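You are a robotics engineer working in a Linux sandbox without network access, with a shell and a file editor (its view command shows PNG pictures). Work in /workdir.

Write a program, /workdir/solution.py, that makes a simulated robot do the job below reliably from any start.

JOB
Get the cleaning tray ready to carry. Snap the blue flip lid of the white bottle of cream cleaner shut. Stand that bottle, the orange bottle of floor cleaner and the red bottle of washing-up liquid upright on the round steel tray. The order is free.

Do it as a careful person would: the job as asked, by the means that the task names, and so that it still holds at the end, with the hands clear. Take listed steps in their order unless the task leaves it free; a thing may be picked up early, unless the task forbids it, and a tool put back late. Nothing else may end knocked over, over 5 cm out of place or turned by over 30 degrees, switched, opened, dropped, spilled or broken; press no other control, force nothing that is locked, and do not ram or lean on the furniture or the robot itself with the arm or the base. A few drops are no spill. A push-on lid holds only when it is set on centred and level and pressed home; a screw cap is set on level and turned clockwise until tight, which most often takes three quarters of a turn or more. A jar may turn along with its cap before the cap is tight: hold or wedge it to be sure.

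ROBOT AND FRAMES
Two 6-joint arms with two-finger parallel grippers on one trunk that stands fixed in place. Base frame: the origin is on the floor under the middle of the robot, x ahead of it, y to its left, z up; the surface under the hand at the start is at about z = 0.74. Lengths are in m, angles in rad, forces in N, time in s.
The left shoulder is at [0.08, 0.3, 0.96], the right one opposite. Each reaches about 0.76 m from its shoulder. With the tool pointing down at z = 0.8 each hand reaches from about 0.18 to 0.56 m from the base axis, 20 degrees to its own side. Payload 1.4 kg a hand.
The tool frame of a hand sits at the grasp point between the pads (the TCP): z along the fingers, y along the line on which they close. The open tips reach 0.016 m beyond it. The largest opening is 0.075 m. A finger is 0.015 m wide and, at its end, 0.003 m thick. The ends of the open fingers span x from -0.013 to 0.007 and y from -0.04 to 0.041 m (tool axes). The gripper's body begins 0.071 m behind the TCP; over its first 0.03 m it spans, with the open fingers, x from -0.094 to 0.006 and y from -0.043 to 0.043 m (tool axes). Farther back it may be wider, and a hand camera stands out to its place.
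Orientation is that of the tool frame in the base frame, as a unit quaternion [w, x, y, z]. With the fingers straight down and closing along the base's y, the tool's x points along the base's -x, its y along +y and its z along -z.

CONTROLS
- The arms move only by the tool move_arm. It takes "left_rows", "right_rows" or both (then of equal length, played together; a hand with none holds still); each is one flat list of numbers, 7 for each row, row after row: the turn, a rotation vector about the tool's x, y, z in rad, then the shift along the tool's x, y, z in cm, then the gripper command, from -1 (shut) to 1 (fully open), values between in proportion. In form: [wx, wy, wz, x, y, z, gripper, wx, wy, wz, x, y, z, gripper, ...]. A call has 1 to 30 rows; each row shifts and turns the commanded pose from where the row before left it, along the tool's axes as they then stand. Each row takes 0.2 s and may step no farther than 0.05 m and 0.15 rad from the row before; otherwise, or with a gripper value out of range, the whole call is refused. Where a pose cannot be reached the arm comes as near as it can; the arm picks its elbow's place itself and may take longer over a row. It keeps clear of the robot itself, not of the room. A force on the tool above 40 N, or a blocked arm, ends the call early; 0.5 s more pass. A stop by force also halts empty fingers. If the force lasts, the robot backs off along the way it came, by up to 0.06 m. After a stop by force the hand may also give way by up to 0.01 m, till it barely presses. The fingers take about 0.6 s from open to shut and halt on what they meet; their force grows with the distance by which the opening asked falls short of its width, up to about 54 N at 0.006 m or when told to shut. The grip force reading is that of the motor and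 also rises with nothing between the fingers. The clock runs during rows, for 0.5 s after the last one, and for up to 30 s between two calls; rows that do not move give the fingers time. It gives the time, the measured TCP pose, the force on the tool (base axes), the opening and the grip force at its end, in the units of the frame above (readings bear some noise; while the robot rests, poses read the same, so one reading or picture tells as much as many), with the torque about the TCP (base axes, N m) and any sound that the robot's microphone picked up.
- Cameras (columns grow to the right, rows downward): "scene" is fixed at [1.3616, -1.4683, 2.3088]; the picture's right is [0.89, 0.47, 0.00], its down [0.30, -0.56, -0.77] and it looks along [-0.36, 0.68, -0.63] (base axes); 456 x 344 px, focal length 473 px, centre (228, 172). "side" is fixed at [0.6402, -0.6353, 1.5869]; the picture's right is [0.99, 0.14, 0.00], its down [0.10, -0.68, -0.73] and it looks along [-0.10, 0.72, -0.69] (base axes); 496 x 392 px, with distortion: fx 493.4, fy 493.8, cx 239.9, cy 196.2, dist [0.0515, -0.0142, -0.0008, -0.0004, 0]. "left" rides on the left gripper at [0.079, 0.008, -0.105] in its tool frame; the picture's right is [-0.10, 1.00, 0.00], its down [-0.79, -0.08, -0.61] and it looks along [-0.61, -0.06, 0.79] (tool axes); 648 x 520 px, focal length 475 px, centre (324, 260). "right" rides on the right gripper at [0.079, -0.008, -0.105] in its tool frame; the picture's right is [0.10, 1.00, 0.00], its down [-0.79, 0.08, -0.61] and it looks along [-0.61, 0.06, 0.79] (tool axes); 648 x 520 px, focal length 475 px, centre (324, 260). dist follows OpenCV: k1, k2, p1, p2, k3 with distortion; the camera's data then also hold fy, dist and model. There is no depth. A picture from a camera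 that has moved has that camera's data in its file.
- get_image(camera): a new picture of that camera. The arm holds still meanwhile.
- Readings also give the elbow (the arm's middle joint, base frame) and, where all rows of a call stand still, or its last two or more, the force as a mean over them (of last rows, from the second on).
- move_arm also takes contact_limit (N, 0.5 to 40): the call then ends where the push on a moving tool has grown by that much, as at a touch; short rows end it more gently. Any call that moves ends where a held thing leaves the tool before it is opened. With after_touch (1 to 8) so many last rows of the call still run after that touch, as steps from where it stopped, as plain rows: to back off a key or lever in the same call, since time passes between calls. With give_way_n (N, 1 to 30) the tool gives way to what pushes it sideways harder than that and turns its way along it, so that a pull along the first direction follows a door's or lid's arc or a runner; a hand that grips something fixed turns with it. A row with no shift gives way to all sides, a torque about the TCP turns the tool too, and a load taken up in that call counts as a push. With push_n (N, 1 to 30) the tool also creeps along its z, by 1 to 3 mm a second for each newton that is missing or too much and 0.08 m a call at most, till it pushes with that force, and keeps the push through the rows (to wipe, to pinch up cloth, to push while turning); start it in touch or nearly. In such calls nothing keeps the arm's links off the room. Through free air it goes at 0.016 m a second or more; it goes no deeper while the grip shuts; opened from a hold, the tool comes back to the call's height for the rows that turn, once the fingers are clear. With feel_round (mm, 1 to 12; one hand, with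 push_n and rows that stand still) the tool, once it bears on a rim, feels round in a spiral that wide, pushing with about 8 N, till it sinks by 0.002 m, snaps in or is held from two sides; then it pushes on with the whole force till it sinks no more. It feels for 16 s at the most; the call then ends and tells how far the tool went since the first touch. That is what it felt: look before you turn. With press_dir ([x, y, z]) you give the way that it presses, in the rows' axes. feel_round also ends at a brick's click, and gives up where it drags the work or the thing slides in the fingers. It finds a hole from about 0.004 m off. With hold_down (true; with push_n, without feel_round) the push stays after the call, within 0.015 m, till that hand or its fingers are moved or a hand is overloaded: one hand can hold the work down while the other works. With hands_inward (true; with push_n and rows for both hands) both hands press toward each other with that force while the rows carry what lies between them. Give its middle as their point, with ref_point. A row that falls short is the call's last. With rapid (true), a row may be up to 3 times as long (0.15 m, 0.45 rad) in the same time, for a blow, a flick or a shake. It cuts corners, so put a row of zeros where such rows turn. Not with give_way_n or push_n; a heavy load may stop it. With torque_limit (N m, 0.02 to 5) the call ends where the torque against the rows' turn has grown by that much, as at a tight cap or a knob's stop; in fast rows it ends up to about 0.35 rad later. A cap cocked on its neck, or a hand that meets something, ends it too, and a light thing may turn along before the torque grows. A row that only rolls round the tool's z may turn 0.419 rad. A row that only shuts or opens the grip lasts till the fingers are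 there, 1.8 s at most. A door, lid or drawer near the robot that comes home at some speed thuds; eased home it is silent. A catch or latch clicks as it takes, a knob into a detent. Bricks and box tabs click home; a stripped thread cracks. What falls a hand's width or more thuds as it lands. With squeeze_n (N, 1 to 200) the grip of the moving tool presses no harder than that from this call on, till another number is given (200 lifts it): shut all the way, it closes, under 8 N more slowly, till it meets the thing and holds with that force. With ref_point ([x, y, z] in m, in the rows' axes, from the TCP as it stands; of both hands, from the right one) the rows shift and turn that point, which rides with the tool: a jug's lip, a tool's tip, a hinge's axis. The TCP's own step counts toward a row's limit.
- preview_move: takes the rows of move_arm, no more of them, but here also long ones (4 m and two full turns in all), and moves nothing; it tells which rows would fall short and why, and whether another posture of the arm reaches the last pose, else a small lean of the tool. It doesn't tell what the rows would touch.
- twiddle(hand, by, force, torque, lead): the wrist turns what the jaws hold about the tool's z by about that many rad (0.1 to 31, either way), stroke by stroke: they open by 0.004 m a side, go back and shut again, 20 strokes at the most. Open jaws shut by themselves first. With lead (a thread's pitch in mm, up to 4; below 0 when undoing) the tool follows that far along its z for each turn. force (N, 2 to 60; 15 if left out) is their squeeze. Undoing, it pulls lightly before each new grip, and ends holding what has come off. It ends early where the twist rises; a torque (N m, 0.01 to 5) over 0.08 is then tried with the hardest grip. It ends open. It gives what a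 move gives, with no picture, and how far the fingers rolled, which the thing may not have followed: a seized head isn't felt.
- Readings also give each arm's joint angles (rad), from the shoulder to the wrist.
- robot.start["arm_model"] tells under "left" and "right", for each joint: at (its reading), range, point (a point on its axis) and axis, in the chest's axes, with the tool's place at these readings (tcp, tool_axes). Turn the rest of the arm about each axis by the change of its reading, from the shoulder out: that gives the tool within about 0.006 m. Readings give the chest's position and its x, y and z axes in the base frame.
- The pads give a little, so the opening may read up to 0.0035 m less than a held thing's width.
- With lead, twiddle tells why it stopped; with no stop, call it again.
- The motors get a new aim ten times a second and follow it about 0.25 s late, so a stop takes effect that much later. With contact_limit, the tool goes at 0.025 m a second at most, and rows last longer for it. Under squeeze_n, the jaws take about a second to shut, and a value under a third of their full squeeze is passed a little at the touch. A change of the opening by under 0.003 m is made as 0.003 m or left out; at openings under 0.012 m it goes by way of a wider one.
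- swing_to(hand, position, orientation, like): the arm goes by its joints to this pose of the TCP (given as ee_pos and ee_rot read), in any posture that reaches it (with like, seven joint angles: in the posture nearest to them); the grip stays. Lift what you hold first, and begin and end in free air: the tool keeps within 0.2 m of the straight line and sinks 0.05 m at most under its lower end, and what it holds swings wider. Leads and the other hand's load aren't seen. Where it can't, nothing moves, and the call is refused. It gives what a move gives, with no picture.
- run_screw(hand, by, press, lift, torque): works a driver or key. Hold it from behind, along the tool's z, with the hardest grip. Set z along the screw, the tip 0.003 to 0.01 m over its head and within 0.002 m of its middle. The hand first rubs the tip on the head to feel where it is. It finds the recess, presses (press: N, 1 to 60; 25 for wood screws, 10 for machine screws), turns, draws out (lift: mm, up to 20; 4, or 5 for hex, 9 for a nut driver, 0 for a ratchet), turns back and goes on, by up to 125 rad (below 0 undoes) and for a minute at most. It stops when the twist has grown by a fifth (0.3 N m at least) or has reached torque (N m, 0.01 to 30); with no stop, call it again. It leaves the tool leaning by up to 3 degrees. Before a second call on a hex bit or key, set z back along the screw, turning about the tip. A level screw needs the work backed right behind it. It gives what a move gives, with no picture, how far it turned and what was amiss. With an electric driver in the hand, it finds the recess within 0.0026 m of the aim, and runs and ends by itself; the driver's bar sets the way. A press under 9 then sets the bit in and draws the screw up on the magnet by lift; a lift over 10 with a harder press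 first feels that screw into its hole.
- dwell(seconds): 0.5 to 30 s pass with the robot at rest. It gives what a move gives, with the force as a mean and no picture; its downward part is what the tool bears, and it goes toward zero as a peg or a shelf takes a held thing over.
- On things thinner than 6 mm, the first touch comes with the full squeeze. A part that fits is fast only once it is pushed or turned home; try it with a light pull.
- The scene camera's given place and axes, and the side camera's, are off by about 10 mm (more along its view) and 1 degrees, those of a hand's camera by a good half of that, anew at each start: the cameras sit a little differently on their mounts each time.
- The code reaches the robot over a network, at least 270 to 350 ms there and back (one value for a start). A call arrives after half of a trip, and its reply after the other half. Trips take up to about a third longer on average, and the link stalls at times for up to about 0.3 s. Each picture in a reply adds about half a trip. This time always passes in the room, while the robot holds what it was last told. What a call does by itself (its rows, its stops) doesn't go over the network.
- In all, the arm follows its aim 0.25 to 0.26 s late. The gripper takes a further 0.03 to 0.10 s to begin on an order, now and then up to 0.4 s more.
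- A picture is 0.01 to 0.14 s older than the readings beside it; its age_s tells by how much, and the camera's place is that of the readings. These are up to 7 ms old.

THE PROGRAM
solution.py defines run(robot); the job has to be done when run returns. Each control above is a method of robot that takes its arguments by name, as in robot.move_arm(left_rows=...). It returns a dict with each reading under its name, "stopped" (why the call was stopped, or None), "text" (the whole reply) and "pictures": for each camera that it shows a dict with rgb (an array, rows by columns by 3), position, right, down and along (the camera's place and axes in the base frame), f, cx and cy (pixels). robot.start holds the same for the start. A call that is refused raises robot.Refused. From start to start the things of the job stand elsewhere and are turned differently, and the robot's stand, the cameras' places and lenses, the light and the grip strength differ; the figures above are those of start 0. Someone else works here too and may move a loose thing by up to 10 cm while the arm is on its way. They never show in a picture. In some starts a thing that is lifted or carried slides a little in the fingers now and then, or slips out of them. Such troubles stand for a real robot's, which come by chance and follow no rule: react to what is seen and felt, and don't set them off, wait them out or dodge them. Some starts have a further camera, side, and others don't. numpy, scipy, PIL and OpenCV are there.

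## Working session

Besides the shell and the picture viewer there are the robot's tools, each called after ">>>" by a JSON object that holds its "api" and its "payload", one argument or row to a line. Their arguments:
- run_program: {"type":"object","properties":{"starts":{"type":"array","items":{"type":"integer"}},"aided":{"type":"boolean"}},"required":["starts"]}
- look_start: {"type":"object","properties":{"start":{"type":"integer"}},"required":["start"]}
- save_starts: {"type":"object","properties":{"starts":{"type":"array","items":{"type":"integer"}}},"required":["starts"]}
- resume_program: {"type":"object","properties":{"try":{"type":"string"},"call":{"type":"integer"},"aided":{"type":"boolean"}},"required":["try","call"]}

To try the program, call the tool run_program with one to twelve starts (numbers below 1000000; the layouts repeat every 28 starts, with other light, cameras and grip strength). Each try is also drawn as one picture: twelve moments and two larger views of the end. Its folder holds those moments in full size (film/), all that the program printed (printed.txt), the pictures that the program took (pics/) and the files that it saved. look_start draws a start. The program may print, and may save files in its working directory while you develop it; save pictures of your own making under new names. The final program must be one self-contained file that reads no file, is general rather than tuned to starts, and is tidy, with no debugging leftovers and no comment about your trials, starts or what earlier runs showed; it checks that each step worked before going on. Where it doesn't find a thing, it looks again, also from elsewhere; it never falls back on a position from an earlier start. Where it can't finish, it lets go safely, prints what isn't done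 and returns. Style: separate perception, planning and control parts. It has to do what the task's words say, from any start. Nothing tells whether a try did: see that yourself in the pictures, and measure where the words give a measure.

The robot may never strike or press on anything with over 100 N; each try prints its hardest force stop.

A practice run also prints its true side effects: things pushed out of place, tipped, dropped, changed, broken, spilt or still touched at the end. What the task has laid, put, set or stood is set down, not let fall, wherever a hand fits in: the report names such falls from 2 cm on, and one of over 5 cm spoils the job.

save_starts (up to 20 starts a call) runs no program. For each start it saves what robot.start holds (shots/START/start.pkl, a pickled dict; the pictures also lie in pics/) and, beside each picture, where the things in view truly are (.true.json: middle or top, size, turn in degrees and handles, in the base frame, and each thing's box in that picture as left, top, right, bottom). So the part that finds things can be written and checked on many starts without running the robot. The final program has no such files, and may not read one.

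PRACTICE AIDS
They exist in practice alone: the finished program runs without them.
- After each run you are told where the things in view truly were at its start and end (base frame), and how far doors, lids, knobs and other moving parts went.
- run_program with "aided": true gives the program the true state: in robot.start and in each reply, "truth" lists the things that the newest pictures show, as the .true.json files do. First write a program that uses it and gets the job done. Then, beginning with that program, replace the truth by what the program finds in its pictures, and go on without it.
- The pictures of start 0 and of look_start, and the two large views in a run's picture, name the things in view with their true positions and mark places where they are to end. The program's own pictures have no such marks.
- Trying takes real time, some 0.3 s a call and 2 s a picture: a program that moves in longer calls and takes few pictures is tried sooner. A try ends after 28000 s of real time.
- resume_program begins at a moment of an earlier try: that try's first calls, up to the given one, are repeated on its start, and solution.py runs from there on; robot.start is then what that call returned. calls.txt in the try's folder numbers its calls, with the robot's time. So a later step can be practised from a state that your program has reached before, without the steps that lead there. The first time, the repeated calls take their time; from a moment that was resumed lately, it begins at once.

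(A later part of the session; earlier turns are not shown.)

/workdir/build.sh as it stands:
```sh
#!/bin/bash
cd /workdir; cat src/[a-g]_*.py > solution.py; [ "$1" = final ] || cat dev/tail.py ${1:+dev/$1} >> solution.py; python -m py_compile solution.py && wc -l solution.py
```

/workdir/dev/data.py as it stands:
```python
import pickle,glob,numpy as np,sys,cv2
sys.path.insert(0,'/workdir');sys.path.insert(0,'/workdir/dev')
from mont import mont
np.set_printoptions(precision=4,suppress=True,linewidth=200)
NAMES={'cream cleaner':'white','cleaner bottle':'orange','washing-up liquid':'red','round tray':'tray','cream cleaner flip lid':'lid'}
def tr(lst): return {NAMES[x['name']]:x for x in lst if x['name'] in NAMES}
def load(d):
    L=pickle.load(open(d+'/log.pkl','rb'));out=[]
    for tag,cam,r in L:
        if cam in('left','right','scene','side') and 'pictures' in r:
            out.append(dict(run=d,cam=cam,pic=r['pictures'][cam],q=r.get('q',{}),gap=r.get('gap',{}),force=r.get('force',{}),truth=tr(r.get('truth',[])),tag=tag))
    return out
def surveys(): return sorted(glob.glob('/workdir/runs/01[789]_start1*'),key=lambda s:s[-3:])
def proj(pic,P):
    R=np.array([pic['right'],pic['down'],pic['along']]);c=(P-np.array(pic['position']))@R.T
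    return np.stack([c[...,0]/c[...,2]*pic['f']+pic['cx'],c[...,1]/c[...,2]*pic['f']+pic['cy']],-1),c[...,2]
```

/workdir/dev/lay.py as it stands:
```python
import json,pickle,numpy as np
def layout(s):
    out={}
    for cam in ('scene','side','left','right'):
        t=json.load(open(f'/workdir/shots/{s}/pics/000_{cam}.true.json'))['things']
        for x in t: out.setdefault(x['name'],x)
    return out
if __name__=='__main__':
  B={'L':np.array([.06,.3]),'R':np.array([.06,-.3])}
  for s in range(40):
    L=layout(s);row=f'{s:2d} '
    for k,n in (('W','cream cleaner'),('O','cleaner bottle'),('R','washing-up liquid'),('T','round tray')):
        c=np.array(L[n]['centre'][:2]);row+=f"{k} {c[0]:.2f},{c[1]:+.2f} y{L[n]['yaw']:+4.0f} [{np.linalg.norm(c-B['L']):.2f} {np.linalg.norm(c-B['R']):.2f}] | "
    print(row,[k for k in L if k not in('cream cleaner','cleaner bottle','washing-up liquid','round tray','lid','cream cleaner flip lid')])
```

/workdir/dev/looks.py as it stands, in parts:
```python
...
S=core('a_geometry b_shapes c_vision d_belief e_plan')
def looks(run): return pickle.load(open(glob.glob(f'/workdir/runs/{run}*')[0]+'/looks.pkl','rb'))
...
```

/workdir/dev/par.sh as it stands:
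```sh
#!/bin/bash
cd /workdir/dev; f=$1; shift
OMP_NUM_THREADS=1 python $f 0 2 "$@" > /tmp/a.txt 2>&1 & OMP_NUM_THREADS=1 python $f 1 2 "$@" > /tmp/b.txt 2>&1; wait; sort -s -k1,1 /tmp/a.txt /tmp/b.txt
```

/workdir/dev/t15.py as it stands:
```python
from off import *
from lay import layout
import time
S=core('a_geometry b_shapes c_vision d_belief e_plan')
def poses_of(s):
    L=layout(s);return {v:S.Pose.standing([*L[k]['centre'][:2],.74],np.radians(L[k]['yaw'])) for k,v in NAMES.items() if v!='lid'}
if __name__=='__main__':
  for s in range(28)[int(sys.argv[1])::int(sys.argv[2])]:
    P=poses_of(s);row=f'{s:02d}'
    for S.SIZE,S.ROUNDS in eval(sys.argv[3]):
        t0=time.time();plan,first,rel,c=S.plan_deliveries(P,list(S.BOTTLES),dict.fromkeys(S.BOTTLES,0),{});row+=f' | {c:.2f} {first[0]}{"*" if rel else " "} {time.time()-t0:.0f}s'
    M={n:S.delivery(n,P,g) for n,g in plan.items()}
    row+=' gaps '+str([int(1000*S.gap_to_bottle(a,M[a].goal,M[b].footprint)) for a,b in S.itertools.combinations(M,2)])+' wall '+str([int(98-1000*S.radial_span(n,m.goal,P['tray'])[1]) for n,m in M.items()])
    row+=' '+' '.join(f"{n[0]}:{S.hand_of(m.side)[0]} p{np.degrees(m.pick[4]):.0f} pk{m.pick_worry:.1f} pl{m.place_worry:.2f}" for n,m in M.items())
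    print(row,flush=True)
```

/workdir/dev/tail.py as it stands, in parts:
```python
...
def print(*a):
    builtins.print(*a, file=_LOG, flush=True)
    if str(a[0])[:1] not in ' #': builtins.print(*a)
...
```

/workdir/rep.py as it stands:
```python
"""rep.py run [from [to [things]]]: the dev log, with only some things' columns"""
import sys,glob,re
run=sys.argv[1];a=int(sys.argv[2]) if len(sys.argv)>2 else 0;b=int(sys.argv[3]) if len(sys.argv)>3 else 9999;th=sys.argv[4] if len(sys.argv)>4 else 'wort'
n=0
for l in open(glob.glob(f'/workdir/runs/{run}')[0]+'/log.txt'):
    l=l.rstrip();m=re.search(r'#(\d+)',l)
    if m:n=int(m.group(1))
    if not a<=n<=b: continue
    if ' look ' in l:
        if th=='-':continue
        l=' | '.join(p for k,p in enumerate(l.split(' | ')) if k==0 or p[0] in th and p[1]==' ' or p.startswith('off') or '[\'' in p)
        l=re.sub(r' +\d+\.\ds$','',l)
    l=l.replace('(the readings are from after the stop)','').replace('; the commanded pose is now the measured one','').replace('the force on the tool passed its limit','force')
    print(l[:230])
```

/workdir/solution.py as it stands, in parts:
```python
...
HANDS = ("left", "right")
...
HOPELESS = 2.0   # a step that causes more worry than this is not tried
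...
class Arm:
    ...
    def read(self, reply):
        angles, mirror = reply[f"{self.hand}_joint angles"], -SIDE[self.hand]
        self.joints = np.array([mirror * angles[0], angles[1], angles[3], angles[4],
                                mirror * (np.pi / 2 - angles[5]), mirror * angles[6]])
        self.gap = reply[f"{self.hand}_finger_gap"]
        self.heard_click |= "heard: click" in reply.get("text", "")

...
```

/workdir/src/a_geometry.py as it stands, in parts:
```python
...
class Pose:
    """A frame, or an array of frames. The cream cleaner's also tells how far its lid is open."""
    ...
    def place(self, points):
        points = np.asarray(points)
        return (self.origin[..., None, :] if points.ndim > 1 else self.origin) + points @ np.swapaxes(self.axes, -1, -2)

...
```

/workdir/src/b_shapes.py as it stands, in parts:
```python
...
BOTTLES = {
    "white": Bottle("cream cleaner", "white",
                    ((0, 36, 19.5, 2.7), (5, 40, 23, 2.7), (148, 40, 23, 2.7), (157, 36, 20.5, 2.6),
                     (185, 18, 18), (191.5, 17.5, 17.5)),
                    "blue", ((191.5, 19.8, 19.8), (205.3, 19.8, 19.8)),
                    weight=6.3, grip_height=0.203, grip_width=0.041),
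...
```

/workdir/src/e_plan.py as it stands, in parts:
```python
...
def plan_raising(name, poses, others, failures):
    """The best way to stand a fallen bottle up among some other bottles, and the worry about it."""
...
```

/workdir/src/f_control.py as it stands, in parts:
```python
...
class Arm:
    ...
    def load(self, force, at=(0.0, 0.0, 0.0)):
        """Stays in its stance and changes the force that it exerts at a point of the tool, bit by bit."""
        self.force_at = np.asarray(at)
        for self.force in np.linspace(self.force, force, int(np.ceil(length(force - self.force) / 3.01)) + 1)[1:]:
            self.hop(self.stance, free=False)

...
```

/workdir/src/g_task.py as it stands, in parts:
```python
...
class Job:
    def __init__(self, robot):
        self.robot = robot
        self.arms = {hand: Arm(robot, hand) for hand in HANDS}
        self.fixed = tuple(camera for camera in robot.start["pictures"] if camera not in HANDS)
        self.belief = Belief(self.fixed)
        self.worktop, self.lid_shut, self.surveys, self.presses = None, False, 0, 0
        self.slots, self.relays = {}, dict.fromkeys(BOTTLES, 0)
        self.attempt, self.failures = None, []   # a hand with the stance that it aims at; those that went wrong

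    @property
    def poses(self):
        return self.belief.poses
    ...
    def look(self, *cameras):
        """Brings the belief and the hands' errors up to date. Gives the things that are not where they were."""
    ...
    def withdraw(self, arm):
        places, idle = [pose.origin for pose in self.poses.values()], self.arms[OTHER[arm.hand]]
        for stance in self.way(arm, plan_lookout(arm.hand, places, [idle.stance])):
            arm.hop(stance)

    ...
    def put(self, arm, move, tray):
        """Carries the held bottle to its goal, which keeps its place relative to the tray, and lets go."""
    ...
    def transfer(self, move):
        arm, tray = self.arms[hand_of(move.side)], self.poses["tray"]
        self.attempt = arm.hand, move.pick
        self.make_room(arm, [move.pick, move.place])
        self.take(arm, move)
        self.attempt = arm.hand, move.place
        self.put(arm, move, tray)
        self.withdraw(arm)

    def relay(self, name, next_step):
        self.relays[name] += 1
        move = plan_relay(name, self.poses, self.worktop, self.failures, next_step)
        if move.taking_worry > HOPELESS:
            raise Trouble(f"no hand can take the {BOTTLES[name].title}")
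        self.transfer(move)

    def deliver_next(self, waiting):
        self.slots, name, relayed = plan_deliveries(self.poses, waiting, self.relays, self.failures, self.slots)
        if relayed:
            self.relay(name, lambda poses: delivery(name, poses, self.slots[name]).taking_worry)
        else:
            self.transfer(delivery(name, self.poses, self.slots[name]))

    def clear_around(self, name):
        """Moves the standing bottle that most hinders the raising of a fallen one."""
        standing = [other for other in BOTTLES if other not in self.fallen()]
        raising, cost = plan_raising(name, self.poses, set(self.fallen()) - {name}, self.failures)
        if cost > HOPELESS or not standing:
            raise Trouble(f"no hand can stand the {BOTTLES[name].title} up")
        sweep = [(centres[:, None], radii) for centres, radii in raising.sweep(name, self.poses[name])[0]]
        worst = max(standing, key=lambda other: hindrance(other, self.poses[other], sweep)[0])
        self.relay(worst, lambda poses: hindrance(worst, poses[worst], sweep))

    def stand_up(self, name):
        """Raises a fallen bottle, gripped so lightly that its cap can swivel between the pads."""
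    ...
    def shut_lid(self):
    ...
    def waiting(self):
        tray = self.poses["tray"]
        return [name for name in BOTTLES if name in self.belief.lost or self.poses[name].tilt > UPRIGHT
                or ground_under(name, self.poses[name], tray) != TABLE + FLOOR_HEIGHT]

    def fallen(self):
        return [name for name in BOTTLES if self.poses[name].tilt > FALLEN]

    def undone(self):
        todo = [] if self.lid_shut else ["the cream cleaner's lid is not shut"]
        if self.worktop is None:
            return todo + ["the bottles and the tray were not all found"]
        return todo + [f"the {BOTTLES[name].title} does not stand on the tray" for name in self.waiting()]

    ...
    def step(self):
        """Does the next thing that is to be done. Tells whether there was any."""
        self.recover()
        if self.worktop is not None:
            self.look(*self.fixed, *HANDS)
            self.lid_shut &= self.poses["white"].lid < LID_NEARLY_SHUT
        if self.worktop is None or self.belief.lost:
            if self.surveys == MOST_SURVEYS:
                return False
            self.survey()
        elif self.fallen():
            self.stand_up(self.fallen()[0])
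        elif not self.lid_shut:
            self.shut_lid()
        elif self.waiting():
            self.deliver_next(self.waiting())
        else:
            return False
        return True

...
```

View /workdir/v/a.png

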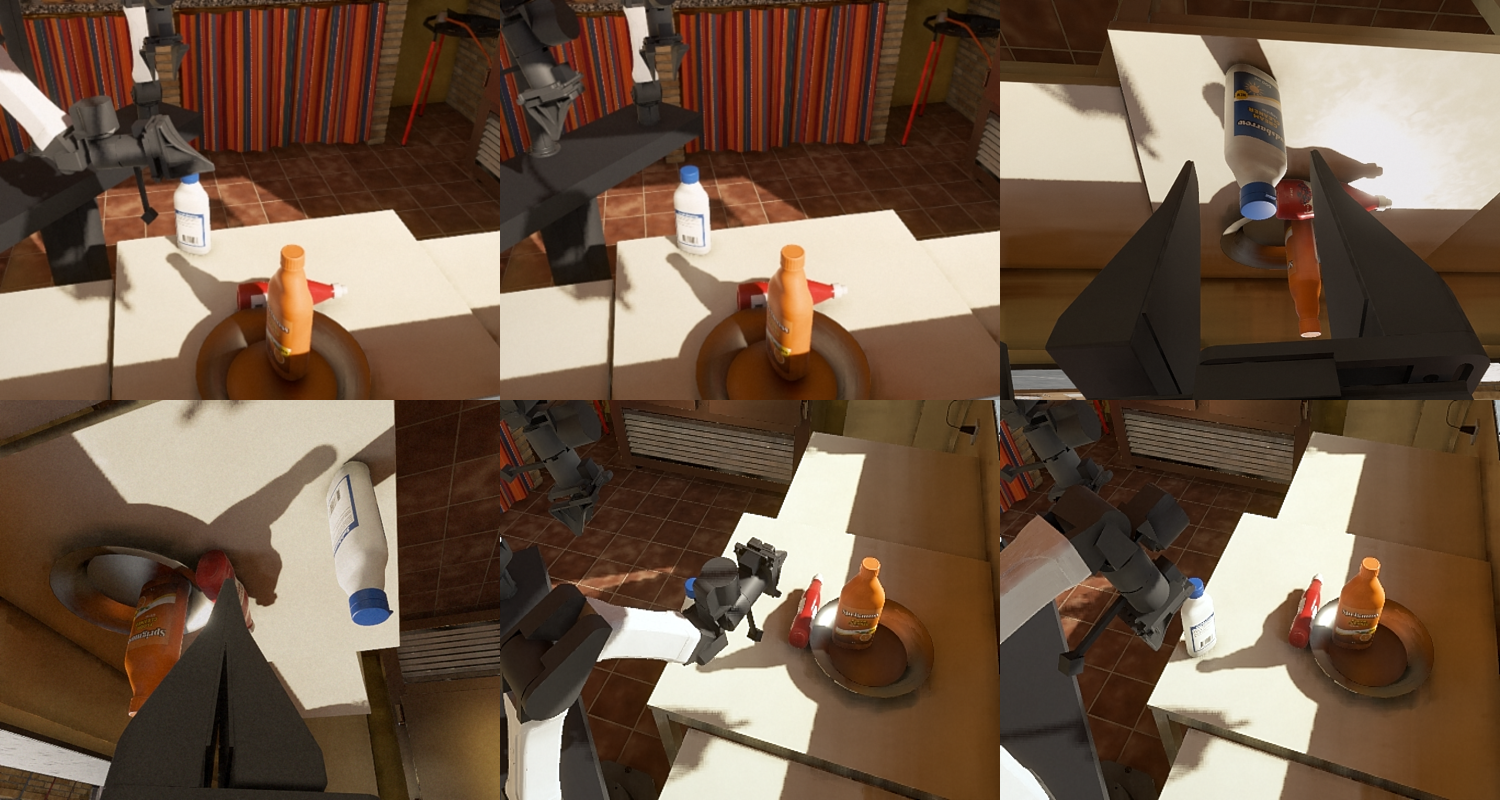

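```bash
cd /workdir/dev && cat dx.py; cat rx.py; cat x1.py | head -30; grep -l "fallen/" t*.py; cat off.py | head -40; cat looks.py
```

```text
# dev experiment: let a bottle go near the tray's wall
_X = {}
_shut = Job.shut_lid
def _choose(job):
    if not _X:
        t = job.poses['tray'].origin; k = int(np.argmin([np.hypot(t[0] - x, t[1] - y) for x, y, *_ in _CASES])); _X.update(name=_CASES[k][2], R=_CASES[k][3]); print('CASE', _X)
_CASES = [(0.757, -0.26, 'orange', .175), (0.8, -0.131, 'red', .15), (0.742, 0.09, 'red', .175), (0.691, 0.296, 'orange', .135), (0.735, 0.138, 'orange', .16), (0.741, -0.042, 'white', .17),
          (0.666, 0.223, 'red', .12), (0.758, -0.238, 'white', .14), (0.798, 0.144, 'red', .165), (0.747, -0.165, 'orange', .105), (0.689, -0.173, 'white', .16), (0.794, -0.262, 'white', .105)]
def shut_lid(self):
    _choose(self)
    if _X['name'] == 'white': return _shut(self)
    self.lid_shut = True
Job.shut_lid = shut_lid
_waiting = Job.waiting
Job.waiting = lambda self: [n for n in _waiting(self) if n == _X.get('name', n)]
_hop = Arm.hop
def hop(self, stance, free=True):
    if self.hold and 'done' not in _X and free:
        tray = _JOB.poses['tray'].origin; away = lambda s: length((s[:3] - tray)[:2])
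        if away(stance) < _X['R'] <= away(self.stance):
            _X['done'] = 1
            _hop(self, min(np.linspace(self.stance, stance, 30), key=lambda s: abs(away(s) - _X['R'])))
            self.robot.move_arm(**{f"{self.hand}_rows": [0, 0, 0, 0, 0, 0, 1] * 6}); self.set_fingers(0.0); print('DROPPED at call', SPY.n)
            self.stance, self.bias = self.pose.stance, np.zeros(6); raise Slip()
    return _hop(self, stance, free)
Arm.hop = hop
_init = Job.__init__
def init(self, robot):
    global _JOB
    _init(self, robot); _JOB = self
Job.__init__ = init
MOST_SURVEYS = 2
_step = Job.step
def step(self):
    if 'done' in _X:
        _X['done'] += 1
        if _X['done'] > 2: return False
        self.recover(); self.look(*self.fixed, *HANDS); self.survey([_X['name']], 1); self.look(*self.fixed, *HANDS); return True
    return _step(self)
Job.step = step

# dev: resume after a drop, with the belief of the earlier try; stops once the bottle stands
import glob as _glob
_init = Job.__init__
def init(self, robot):
    _init(self, robot); self.fixed = ('scene', 'side')
    best = None
    for d in _glob.glob('/workdir/runs/032_start*') :
        try: S = pickle.load(open(d + '/swings.pkl', 'rb'))
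        except Exception: continue
        e = sum(length([s for s in S if s['hand'] == h][-1]['q'] - self.arms[h].joints) for h in HANDS)
        t = {x['name']: x for x in robot.start.get('truth', [])}
        R = None
        if 'round tray' in t:
            R = pickle.load(open(d + '/looks.pkl', 'rb')); e = length(np.array(R[-1]['truth']['tray']['centre']) - t['round tray']['centre'])
        if best is None or e < best[0]: best = e, d
    print('FROM', best)
    R = pickle.load(open(best[1] + '/looks.pkl', 'rb')); st = [r for r in R if r['kind'] == 'discover'][1]['belief']
    B = Belief.__new__(Belief); vars(B).update(st); B.poses = {n: Pose(*p) for n, p in st['poses'].items()}; self.belief = B
    self.worktop = Worktop({n: Pose(*p) for n, p in R[1]['after']['poses'].items()}); self.lid_shut = True
    B.poses = {n: Pose(*p) for n, p in pickle.load(open('/workdir/dev/fallen/fallen_' + best[1].split('/')[-1] + '.pkl', 'rb')).items()}
    for n in B.lost: B.put(n, B.poses[n], JUST_FOUND)
Job.__init__ = init
Job.rise = lambda *a: None
Job.deliver_next = lambda *a: (_ for _ in ()).throw(SystemExit)
_su = Job.stand_up
def stand_up(self, name):
    global _NAME
    _NAME = name; print('#', SPY.n, 'stand_up', name); _su(self, name)
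Job.stand_up = stand_up
_hop = Arm.hop
def hop(self, stance, free=True):
    _hop(self, stance, free)
    if self.squeeze < 100:
        SPY.get_image(camera='scene'); t = SPY.truth.get(_NAME, {})
        print(f'  #{SPY.n} arc', stance, 'off', ((self.pose.origin - stance[:3]) * 1000).round(), 'gap', self.gap, 'mid', t.get('centre'), 'tilt', t.get('tilt'), 'F', SPY.last[self.hand + '_ft_force'])
Arm.hop = hop
_run2 = run
def run(robot):
    try: _run2(robot)
    except SystemExit: pass
def tru(job, hand):
    SPY.get_image(camera='scene'); SPY.pics = []
    t = SPY.truth
    return t['lid']['now'], t['cream cleaner' if 0 else 'white']['tilt'], np.array(t['white']['centre'])
def experiment(self):
    for arm in self.arms.values(): self.rise(arm)
    self.survey(); self.look(*self.fixed, *HANDS)
    hand, azimuth, pitch, cost = plan_press(self.poses)
    if cost > 0.6: return
    arm = self.arms[hand]
    print('along', -dot(heading(azimuth), self.poses['white'].axes[:, 1]))
    def stance(point): return fingertip_stance(self.poses["white"].place(point), azimuth, pitch)
    self.make_room(arm, [stance(LID_STROKE[0])]); arm.set_fingers(0.0)
    self.travel(arm, stance(LID_STROKE[0])); self.check(*self.fixed, hand)
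    arm.settle(stance(LID_STROKE[1])); self.check(*self.fixed, hand)
    row = ''; c0 = tru(self, hand)[2]
    for y in np.arange(0.052, -0.006, -0.004):
        arm.hop(stance(np.array([0, y, 0.235])))
        lid, tilt, c = tru(self, hand)
        tip = self.poses['white'].inverse().place(arm.pose.place(FINGERTIP)) * 1000
        row += f' ({tip[0]:.0f},{tip[1]:.0f},{tip[2]:.0f}) L{lid:.0f} t{tilt:.0f} d{length(c - c0) * 1000:.0f};'
        if tilt > 5: break
    print(row)
Job.do = experiment
t34.py
from data import *
import types
def core(files='a_geometry b_shapes c_vision'):
    m=types.ModuleType('core');sys.modules['core']=m
    for f in files.split(): exec(compile(open(f'/workdir/src/{f}.py').read(),f,'exec'),m.__dict__)
    return m
def truth_poses(S,T):
    P={}
    for n in S.THINGS:
        if n not in T: continue
        t=T[n]
        if t['tilt']>0: continue
        P[n]=S.Pose.standing([*t['centre'][:2],t['foot_top_z'][0]],np.radians(t['yaw']),np.radians(T['lid']['now']) if n=='white' and 'lid' in T else 0)
    return P
def draw(S,view,outs,edges=None,scale=1):
    im=cv2.resize((view.rgb[:,:,::-1]*255).astype('u1'),None,fx=scale,fy=scale,interpolation=cv2.INTER_CUBIC)
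    im[cv2.resize(view.usable,im.shape[1::-1],interpolation=cv2.INTER_NEAREST)==0]//=2
    for n,o in outs.items():
        for p in o.pixels: cv2.circle(im,tuple(np.rint((p+.5)*scale-.5).astype(int).tolist()),1 if scale>1 else 0,(0,255,0),-1)
    return im
from off import *
S=core('a_geometry b_shapes c_vision d_belief e_plan')
def looks(run): return pickle.load(open(glob.glob(f'/workdir/runs/{run}*')[0]+'/looks.pkl','rb'))
def belief(st):
    B=S.Belief.__new__(S.Belief);B.unsettled={};vars(B).update(st);B.poses={n:S.Pose(*p) for n,p in st['poses'].items()};B.errors=B.errors.copy();B.covariance=B.covariance.copy();return B
def views_of(rec): return [S.View(c,dict(p,rgb=cv2.imdecode(p['rgb'],1)),{h:S.ArmState(*s) for h,s in a.items()}) for c,p,a in rec['views']]
def show(run,ns,cams=None,out='/workdir/v/a.png',cols=3,scale=.75):
    ims=[];lab=[]
    for rec in looks(run):
        if rec['n'] not in ns: continue
        B=belief(rec['after']);V=views_of(rec);B.fit(V,1)
        for v in V:
            if cams and v.camera not in cams: continue
            im=draw(S,v,S.outlines(v,B.poses),scale=2)
            ims.append(cv2.resize(im,(648,520),interpolation=cv2.INTER_AREA));lab.append(f"{rec['n']} {v.camera}")
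    mont(ims,cols,out,scale,lab)
if __name__=='__main__': show(sys.argv[1],eval(sys.argv[2]),sys.argv[3].split(',') if len(sys.argv)>3 else None)
```

```bash
cd /workdir/dev && cat > t45.py <<'EOF'
from looks import *
np.set_printoptions(precision=3,suppress=True,linewidth=200)
for d in sorted(glob.glob('/workdir/runs/032_*')):
    L=pickle.load(open(d+'/looks.pkl','rb'));T={}
    for r in L:T.update(r['truth'])
    case=[l for l in open(d+'/log.txt') if 'CASE' in l][0].strip()
    n=[x for x in S.BOTTLES if x in case][0];t=T[n];tray=np.array(T['tray']['centre'])
    row=f"{d[-3:]} {case[5:]} tilt {t['tilt']:.0f} centre {np.array(t['centre'])} r {np.hypot(*(t['centre']-tray)[:2]):.3f}"
    f='/workdir/dev/fallen/fallen_'+d.split('/')[-1]+'.pkl'
    if glob.glob(f):
        P={k:S.Pose(*p) for k,p in pickle.load(open(f,'rb')).items()};p=P[n]
        cap=p.place(S.BOTTLES[n].grip_height*S.UP)
        row+=f" foot {p.origin} cap {cap} rc {np.hypot(*(cap-tray)[:2]):.3f} tilt {np.degrees(p.tilt):.0f} cost {S.plan_raising(n,P,set(),[])[1]:.2f} {S.plan_raising(n,P,S.BOTTLES.keys()-{n},[])[1]:.2f}"
    print(row, [ (k,round(T[k]['tilt'])) for k in S.BOTTLES if k!=n and T[k]['tilt']>5])
EOF
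python t45.py
```

```text
199 {'name': 'orange', 'R': 0.175} tilt 90 centre [ 0.527 -0.093  0.771] r 0.284 foot [ 0.651 -0.054  0.77 ] cap [ 0.423 -0.13   0.771] rc 0.359 tilt 90 cost 0.05 0.05 []
203 {'name': 'red', 'R': 0.15} tilt 90 centre [0.662 0.168 0.779] r 0.330 foot [0.708 0.067 0.78 ] cap [0.617 0.252 0.779] rc 0.425 tilt 90 cost 0.16 4.72 []
204 {'name': 'red', 'R': 0.175} tilt 90 centre [0.51  0.363 0.779] r 0.362 foot [0.579 0.286 0.778] cap [0.435 0.433 0.778] rc 0.464 tilt 90 cost 0.01 0.01 []
210 {'name': 'orange', 'R': 0.135} tilt 90 centre [0.426 0.352 0.771] r 0.267 foot [0.501 0.254 0.771] cap [0.353 0.444 0.771] rc 0.366 tilt 90 cost 0.13 0.13 []
211 {'name': 'orange', 'R': 0.16} tilt 90 centre [0.411 0.173 0.771] r 0.326 foot [0.531 0.181 0.771] cap [0.291 0.158 0.772] rc 0.444 tilt 90 cost 0.14 0.14 []
215 {'name': 'white', 'R': 0.17} tilt 0 centre [ 0.574 -0.093  0.843] r 0.175 []
216 {'name': 'red', 'R': 0.12} tilt 82 centre [0.691 0.277 0.784] r 0.054 []
217 {'name': 'white', 'R': 0.14} tilt 90 centre [ 0.587 -0.031  0.763] r 0.268 foot [ 0.64  -0.119  0.764] cap [0.531 0.052 0.764] rc 0.368 tilt 90 cost 0.11 0.11 []
220 {'name': 'red', 'R': 0.165} tilt 90 centre [0.482 0.204 0.765] r 0.322 foot [0.598 0.209 0.765] cap [0.392 0.194 0.765] rc 0.409 tilt 90 cost 0.03 0.03 []
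221 {'name': 'orange', 'R': 0.105} tilt 81 centre [ 0.798 -0.172  0.792] r 0.054 []
222 {'name': 'white', 'R': 0.16} tilt 90 centre [0.485 0.051 0.779] r 0.303 foot [ 0.543 -0.033  0.78 ] cap [0.42  0.129 0.78 ] rc 0.405 tilt 90 cost 0.06 0.06 []
223 {'name': 'white', 'R': 0.105} tilt 80 centre [ 0.822 -0.254  0.784] r 0.015 []
```

```bash
cd /workdir && cp solution.py old/final_045.py && python - <<'EOF'
p='src/g_task.py';s=open(p).read()
def sub(old,new):
    global s
    assert s.count(old)==1,old
    s=s.replace(old,new)
sub("""those that went wrong

""","""those that went wrong
        self.postponed = set()   # bottles that no hand can get at as things stand

""")
sub("""        self.put(arm, move, tray)
        self.withdraw(arm)

    def relay""","""        self.put(arm, move, tray)
        self.postponed.clear()
        self.withdraw(arm)

    def relay""")
sub("""        if move.taking_worry > HOPELESS:
            raise""","""        if move.taking_worry > HOPELESS:
            self.postponed.add(name)
            raise""")
sub("""        standing = [other for other in BOTTLES if other not in self.fallen()]
""","""        standing = [other for other in self.workable(BOTTLES) if other not in self.fallen()]
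""")
sub("""        if cost > HOPELESS or not standing:
            raise""","""        if cost > HOPELESS or not standing:
            self.postponed.add(name)
            raise""")
sub("""    def undone(self):""","""    def workable(self, names):
        return [name for name in names if name not in self.postponed]

    def undone(self):""")
sub("""            self.look(*self.fixed, *HANDS)
            self.lid_shut &=""","""            self.postponed -= set(self.look(*self.fixed, *HANDS))
            self.lid_shut &=""")
sub("""        elif self.fallen():
            self.stand_up(self.fallen()[0])
        elif not self.lid_shut:
            self.shut_lid()
        elif self.waiting():
            self.deliver_next(self.waiting())
""","""        elif fallen := self.workable(self.fallen()):
            self.stand_up(fallen[0])
        elif not self.lid_shut and "white" not in self.postponed:
            self.shut_lid()
        elif waiting := self.workable(self.waiting()):
            self.deliver_next(waiting)
""")
open(p,'w').write(s)
EOF
cd dev && ./par.sh mock.py "[(5,[slip(14,None,1.6)],False),(22,[slip(14,'red',0.3)]),(7,[slip(14,'red',2.5)]),(8,[slip(10,'white',1.2)])]"
```

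```text
05 FAIL calls 423 [(181, 'slip red')] ['182 Trouble: the bottle slipped out.', '236 Trouble: no hand can stand the washing-up liquid up.', '332 Trouble: no hand can stand the washing-up liquid up.', '419 Trouble: no hand can stand the washing-up liquid up.', '423 Not done: the washing-up liquid does not stand on the tray.'] 83s
07 OK calls 744 [(381, 'slip red'), (550, 'pressed red')] ['383 Trouble: the bottle slipped out.', '744 Done.'] 127s
08 OK calls 643 [(305, 'slip white')] ['306 Trouble: the bottle slipped out.', '643 Done.'] 94s
22 FAIL calls 452 [(291, 'slip red')] ['291 Trouble: the bottle slipped out.', '348 Trouble: no hand can stand the washing-up liquid up.', '447 Trouble: no hand can stand the washing-up liquid up.', '452 Not done: the washing-up liquid does not stand on the tray.'] 101s
```

```bash
cd /workdir/dev && cat > t46.py <<'EOF'
from looks import *
from t15 import poses_of
for d in sorted(glob.glob('/workdir/runs/044_*')+glob.glob('/workdir/runs/031_*')+glob.glob('/workdir/runs/043_*')+glob.glob('/workdir/runs/042_*')):
    k=int(d.split('start')[-1])%28;P=poses_of(k);L=pickle.load(open(d+'/looks.pkl','rb'))
    first=L[1]['after']['poses']
    print(d[-12:],max(round(1000*np.hypot(*(first[n][0]-P[n].origin)[:2])) for n in P),end=' | ')
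EOF
python t46.py 2>&1 | tail -5; sed -n '468,490p' ../runs/045_start330/calls.txt
```

```text
031_start199 7 | 031_start203 4 | 031_start204 8 | 031_start210 2 | 031_start211 5 | 031_start215 9 | 031_start216 3 | 031_start217 4 | 031_start220 1 | 031_start221 5 | 031_start222 5 | 031_start223 13 | 042_start300 5 | 042_start301 7 | 042_start302 3 | 042_start303 6 | 042_start304 4 | 042_start305 6 | 042_start306 4 | 042_start307 16 | 042_start308 6 | 042_start309 6 | 042_start310 4 | 042_start311 6 | s/043_start0 5 | s/043_start1 1 | s/043_start2 4 | /043_start24 6 | s/043_start3 4 | 043_start305 6 | 043_start308 6 | s/043_start4 11 | s/043_start5 3 | s/043_start6 7 | s/043_start7 5 | s/043_start8 8 | 044_start312 11 | 044_start313 4 | 044_start314 6 | 044_start324 8 | 044_start326 6 | 044_start327 9 | 044_start329 7 | 044_start331 9 | 044_start332 6 | 044_start335 12 | 044_start337 2 | 044_start338 5 | 468 512.5 s swing_to
469 513.6 s swing_to
470 514.6 s swing_to
471 516.0 s dwell
472 516.4 s get_image
473 516.9 s get_image
474 517.4 s get_image
475 517.9 s get_image
476 522.1 s swing_to
477 523.3 s swing_to
478 524.5 s swing_to
479 525.7 s swing_to
480 526.9 s swing_to
481 528.1 s swing_to
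482 529.3 s swing_to
483 530.4 s swing_to
484 531.7 s dwell
485 532.1 s get_image
486 532.6 s get_image
487 533.1 s get_image
488 533.6 s get_image
489 535.6 s move_arm
490 537.3 s move_arm
```

```bash
cd /workdir && ./build.sh
```

```text
2015 solution.py
```

>>> {"api": "run_program", "payload": {
  "starts": [330],
  "aided": true
}}

```text
start 330: the program ran to its end; ended at 695 s after 656 calls; force stops 0; side effects: none; picture: runs/046_start330/film.png
truly, at the start (base frame, m): cream cleaner flip lid middle [0.468, -0.019, 0.964], turned to 110.0 degrees (shut 0.0, open 150.0); cream cleaner middle [0.46, 0.011, 0.843], turned -164.0 degrees; round tray middle [0.822, -0.193, 0.763], turned -24.0 degrees; cleaner bottle middle [0.673, 0.122, 0.864], turned -8.0 degrees; washing-up liquid middle [0.803, 0.259, 0.852], turned 139.0 degrees; lid middle [0.673, 0.122, 0.979], turned -8.0 degrees
truly, at the end (base frame, m): cream cleaner flip lid middle [0.824, -0.247, 0.954], turned to -0.0 degrees (shut 0.0, open 150.0); cream cleaner middle [0.825, -0.247, 0.847], turned -133.0 degrees; round tray middle [0.822, -0.193, 0.763], turned -25.0 degrees; cleaner bottle middle [0.809, -0.15, 0.868], turned -42.0 degrees; washing-up liquid middle [0.76, -0.209, 0.856], turned 102.0 degrees
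truly, parts that move: cream cleaner flip lid turns from 0 (shut) to 150 (open) degrees: 110 at the start, 0 to 110 on the way, -0 at the end
Trouble: the bottle slipped out.
Trouble: the bottle slipped out.
Done.
calls 656 cpu 90
```

```bash
cd /workdir && python rep.py 046_start330 170 600 - | cut -c1-200; python rep.py 046_start330 440 520 rt | cut -c1-200
```

```text
#172 t=199 load 0->10 gap 0.0381 off [-0.597 -0.873 -1.708] F [-4.1, -2.5, 0.7]
#183 t=207 put
#219 t=243 load 10->0 gap 0.0381 off [0.783 0.033 6.29 ] F [11.4, 2.2, -8.3]
#226 t=251 withdraw
   plan_deliveries ['white', np.False_] 2s
#238 t=262 transfer white right pick [ 0.457  0.009  0.943 -0.336  0.   ] place [ 0.817 -0.253  0.946  0.097  0.   ] worry 0.05 0.09
#266 t=296 load 0->6 gap 0.042 off [-0.655  1.24  -0.791] F [-2.0, -1.1, 1.3]
#276 t=302 put
   #278 !! ['stopped (right hand): the held thing left the tool']
Trouble: the bottle slipped out.
#285 t=311 withdraw
   plan_deliveries ['white', np.False_] 2s
#299 t=326 transfer white right pick [ 0.495 -0.029  0.943 -0.406  0.   ] place [ 0.817 -0.252  0.946  0.077  0.   ] worry 0.05 0.09
#328 t=361 load 0->6 gap 0.0387 off [ 1.216 -0.521 -1.378] F [-2.1, -2.9, 0.9]
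#338 t=367 put
#391 t=420 load 6->0 gap 0.0387 off [0.42  0.01  5.172] F [-8.3, -1.1, -5.4]
#397 t=428 withdraw
   plan_deliveries ['red', np.True_] 0s
#411 t=440 relay
#411 t=440 transfer red left pick [ 0.803  0.254  0.946 -0.112  0.074] place [ 0.541  0.052  0.946 -0.378  0.074] worry 0.00 0.01
#438 t=472 load 0->5 gap 0.0297 off [ 1.964  1.805 -0.049] F [-5.7, -0.7, 0.5]
#447 t=478 put
#490 t=522 load 5->0 gap 0.0297 off [0.469 0.05  3.43 ] F [-0.8, 0.4, -1.6]
#495 t=527 withdraw
   plan_deliveries ['red', np.False_] 0s
#509 t=540 transfer red right pick [0.543 0.049 0.946 0.527 0.35 ] place [ 0.754 -0.214  0.95   0.182  0.35 ] worry 0.00 0.00
#541 t=574 load 0->5 gap 0.0297 off [0.996 1.478 2.076] F [-3.4, -3.4, 0.2]
#550 t=579 put
   #551 !! ['stopped (right hand): the held thing left the tool']
Trouble: the bottle slipped out.
#558 t=587 withdraw
   plan_deliveries ['red', np.False_] 0s
#569 t=600 transfer red right pick [0.554 0.031 0.946 0.479 0.35 ] place [ 0.754 -0.214  0.95   0.191  0.35 ] worry 0.00 0.00
#596 t=636 load 0->5 gap 0.0297 off [0.878 1.353 1.751] F [-2.5, -1.9, 0.9]
  #447 look sdlr | r s0.65/332 -1,-5,0 y1 t3/2 | t s0.82/246 -4,-5,-1 | off [ -2   3 -15] h0.59
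#447 t=478 put
  #455 look sdlr | r s0.65/335 -1,-4,0 y1 | t s0.82/246 -4,-5,-1 | off [ 0 -1  1] h0.54
  #464 look sdlr | r s0.65/339 -1,-4,-1 y2 | t s0.82/246 -4,-5,-1 | off [-1 -2  0] h0.50
  #472 look sdlr | r s0.65/355 -2,-3,-1 y0 | t s0.81/245 -4,-5,-0 | off [-1 -1  1] h0.61
  #479 look sdlr | r s0.63/346 -2,-3,-0 y-1 | t s0.82/245 -4,-5,-1 | off [-1 -1  0] h0.49
  #487 look sdlr | r s0.64/337 -3,-3,-1 y-1 | t s0.82/245 -4,-5,-1 | off [1 1 0] h0.55
#490 t=522 load 5->0 gap 0.0297 off [0.469 0.05  3.43 ] F [-0.8, 0.4, -1.6]
#495 t=527 withdraw
  #509 look sdlr | r s0.69/519 -2,-3,-1 y-2 | t s0.81/280 -4,-5,-0
   plan_deliveries ['red', np.False_] 0s
#509 t=540 transfer red right pick [0.543 0.049 0.946 0.527 0.35 ] place [ 0.754 -0.214  0.95   0.182  0.35 ] worry 0.00 0.00
  #518 look sdlr | r s0.69/494 -3,-2,-1 y-2 | t s0.83/256 -4,-5,-0
```

```bash
cd /workdir/dev && python - <<'EOF'
from looks import *
L=pickle.load(open('/workdir/runs/028_start25/looks.pkl','rb'));T={}
for r in L:T.update(r['truth'])
for k,t in T.items():print(k,{a:b for a,b in t.items() if a in('centre','tilt','yaw')})
EOF
grep -n -B4 -A3 "slipped" ../runs/028_start25/log.txt | cut -c1-260
```

```text
lid {'centre': [0.775, -0.113, 0.954]}
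white {'centre': [0.775, -0.113, 0.847], 'yaw': -15.0, 'tilt': 0}
tray {'centre': [0.748, -0.165, 0.763], 'yaw': 28.0, 'tilt': 0}
orange {'centre': [0.756, -0.213, 0.868], 'yaw': 6.0, 'tilt': 0}
red {'centre': [0.598, 0.131, 0.765], 'yaw': 11.0, 'tilt': 90}
77-  #470 look sdlr | w s0.82/232 5,-4,0 y0 L0/-0 | o s0.75/295 5,-4,-0 y-0 | r s0.60/346 6,-2,1 y-1 | t s0.85/310 5,-3,-1 | off [-1  0 -4]  0.5s
78-#470 t=482 put 
79-  #478 look sdlr | w s0.80/241 5,-4,0 y0 L0/-0 | o s0.75/293 5,-4,-0 y-0 | r s0.64/293 6,-3,0 y-0 t2/2 | t s0.85/289 5,-3,-1 | off [-6  0  1]  0.6s
80-   #479 !! ['stopped (right hand): the held thing left the tool; the commanded pose is now the measured one']
81:Trouble: the bottle slipped out.
82-  #486 look sdlr | w s0.81/241 5,-3,0 y0 L0/-0 | o s0.76/304 5,-4,-0 y-1 | r s0.00/0 30,-128,88 y67 t0/90 | t s0.85/310 4,-3,-1 | off [8 1 7] ['red'] 2.6s
83-#486 t=497 withdraw 
84-  #497 look sdlr | w s0.77/261 5,-3,0 y0 L0/-0 | o s0.76/431 5,-4,-0 y-1 | r s0.00/0 30,-128,88 y67 t0/90 | t s0.84/397 4,-3,-1 ['red'] 0.4s
```

View /workdir/runs/028_start25/film.png

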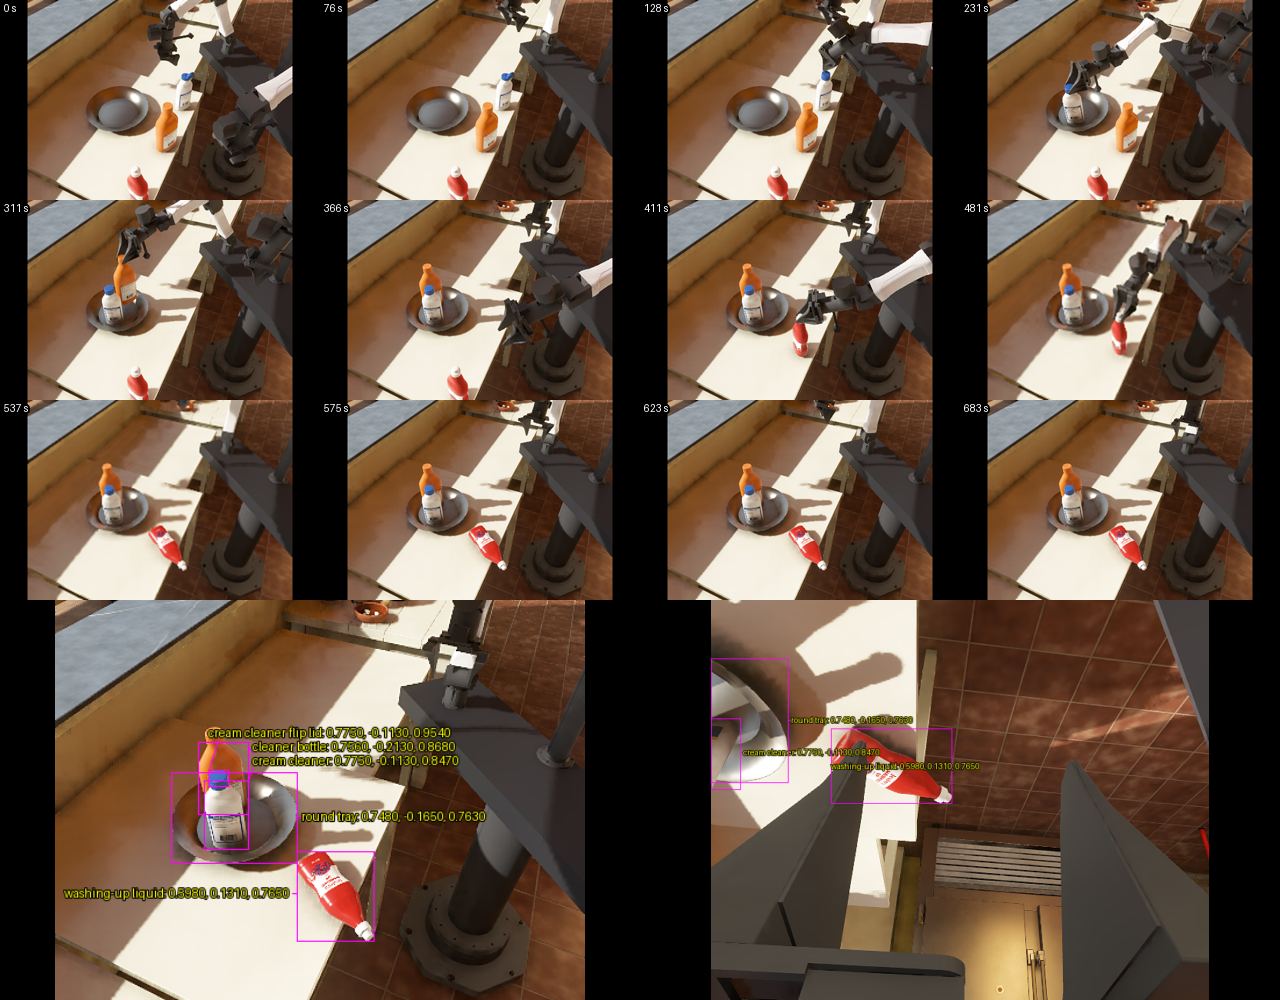

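```bash
cd /workdir && ./build.sh final && awk 'length>120{print FILENAME":"FNR}' solution.py; tail -5 solution.py; cp -r src old/src_047; md5sum solution.py
```

```text
1932 solution.py
        print(f"Not done: {'; '.join(self.undone())}." if self.undone() else "Done.")


def run(robot):
    Job(robot).do()
7766b94beca01e48f4c395bd2cdd9945  solution.py
```

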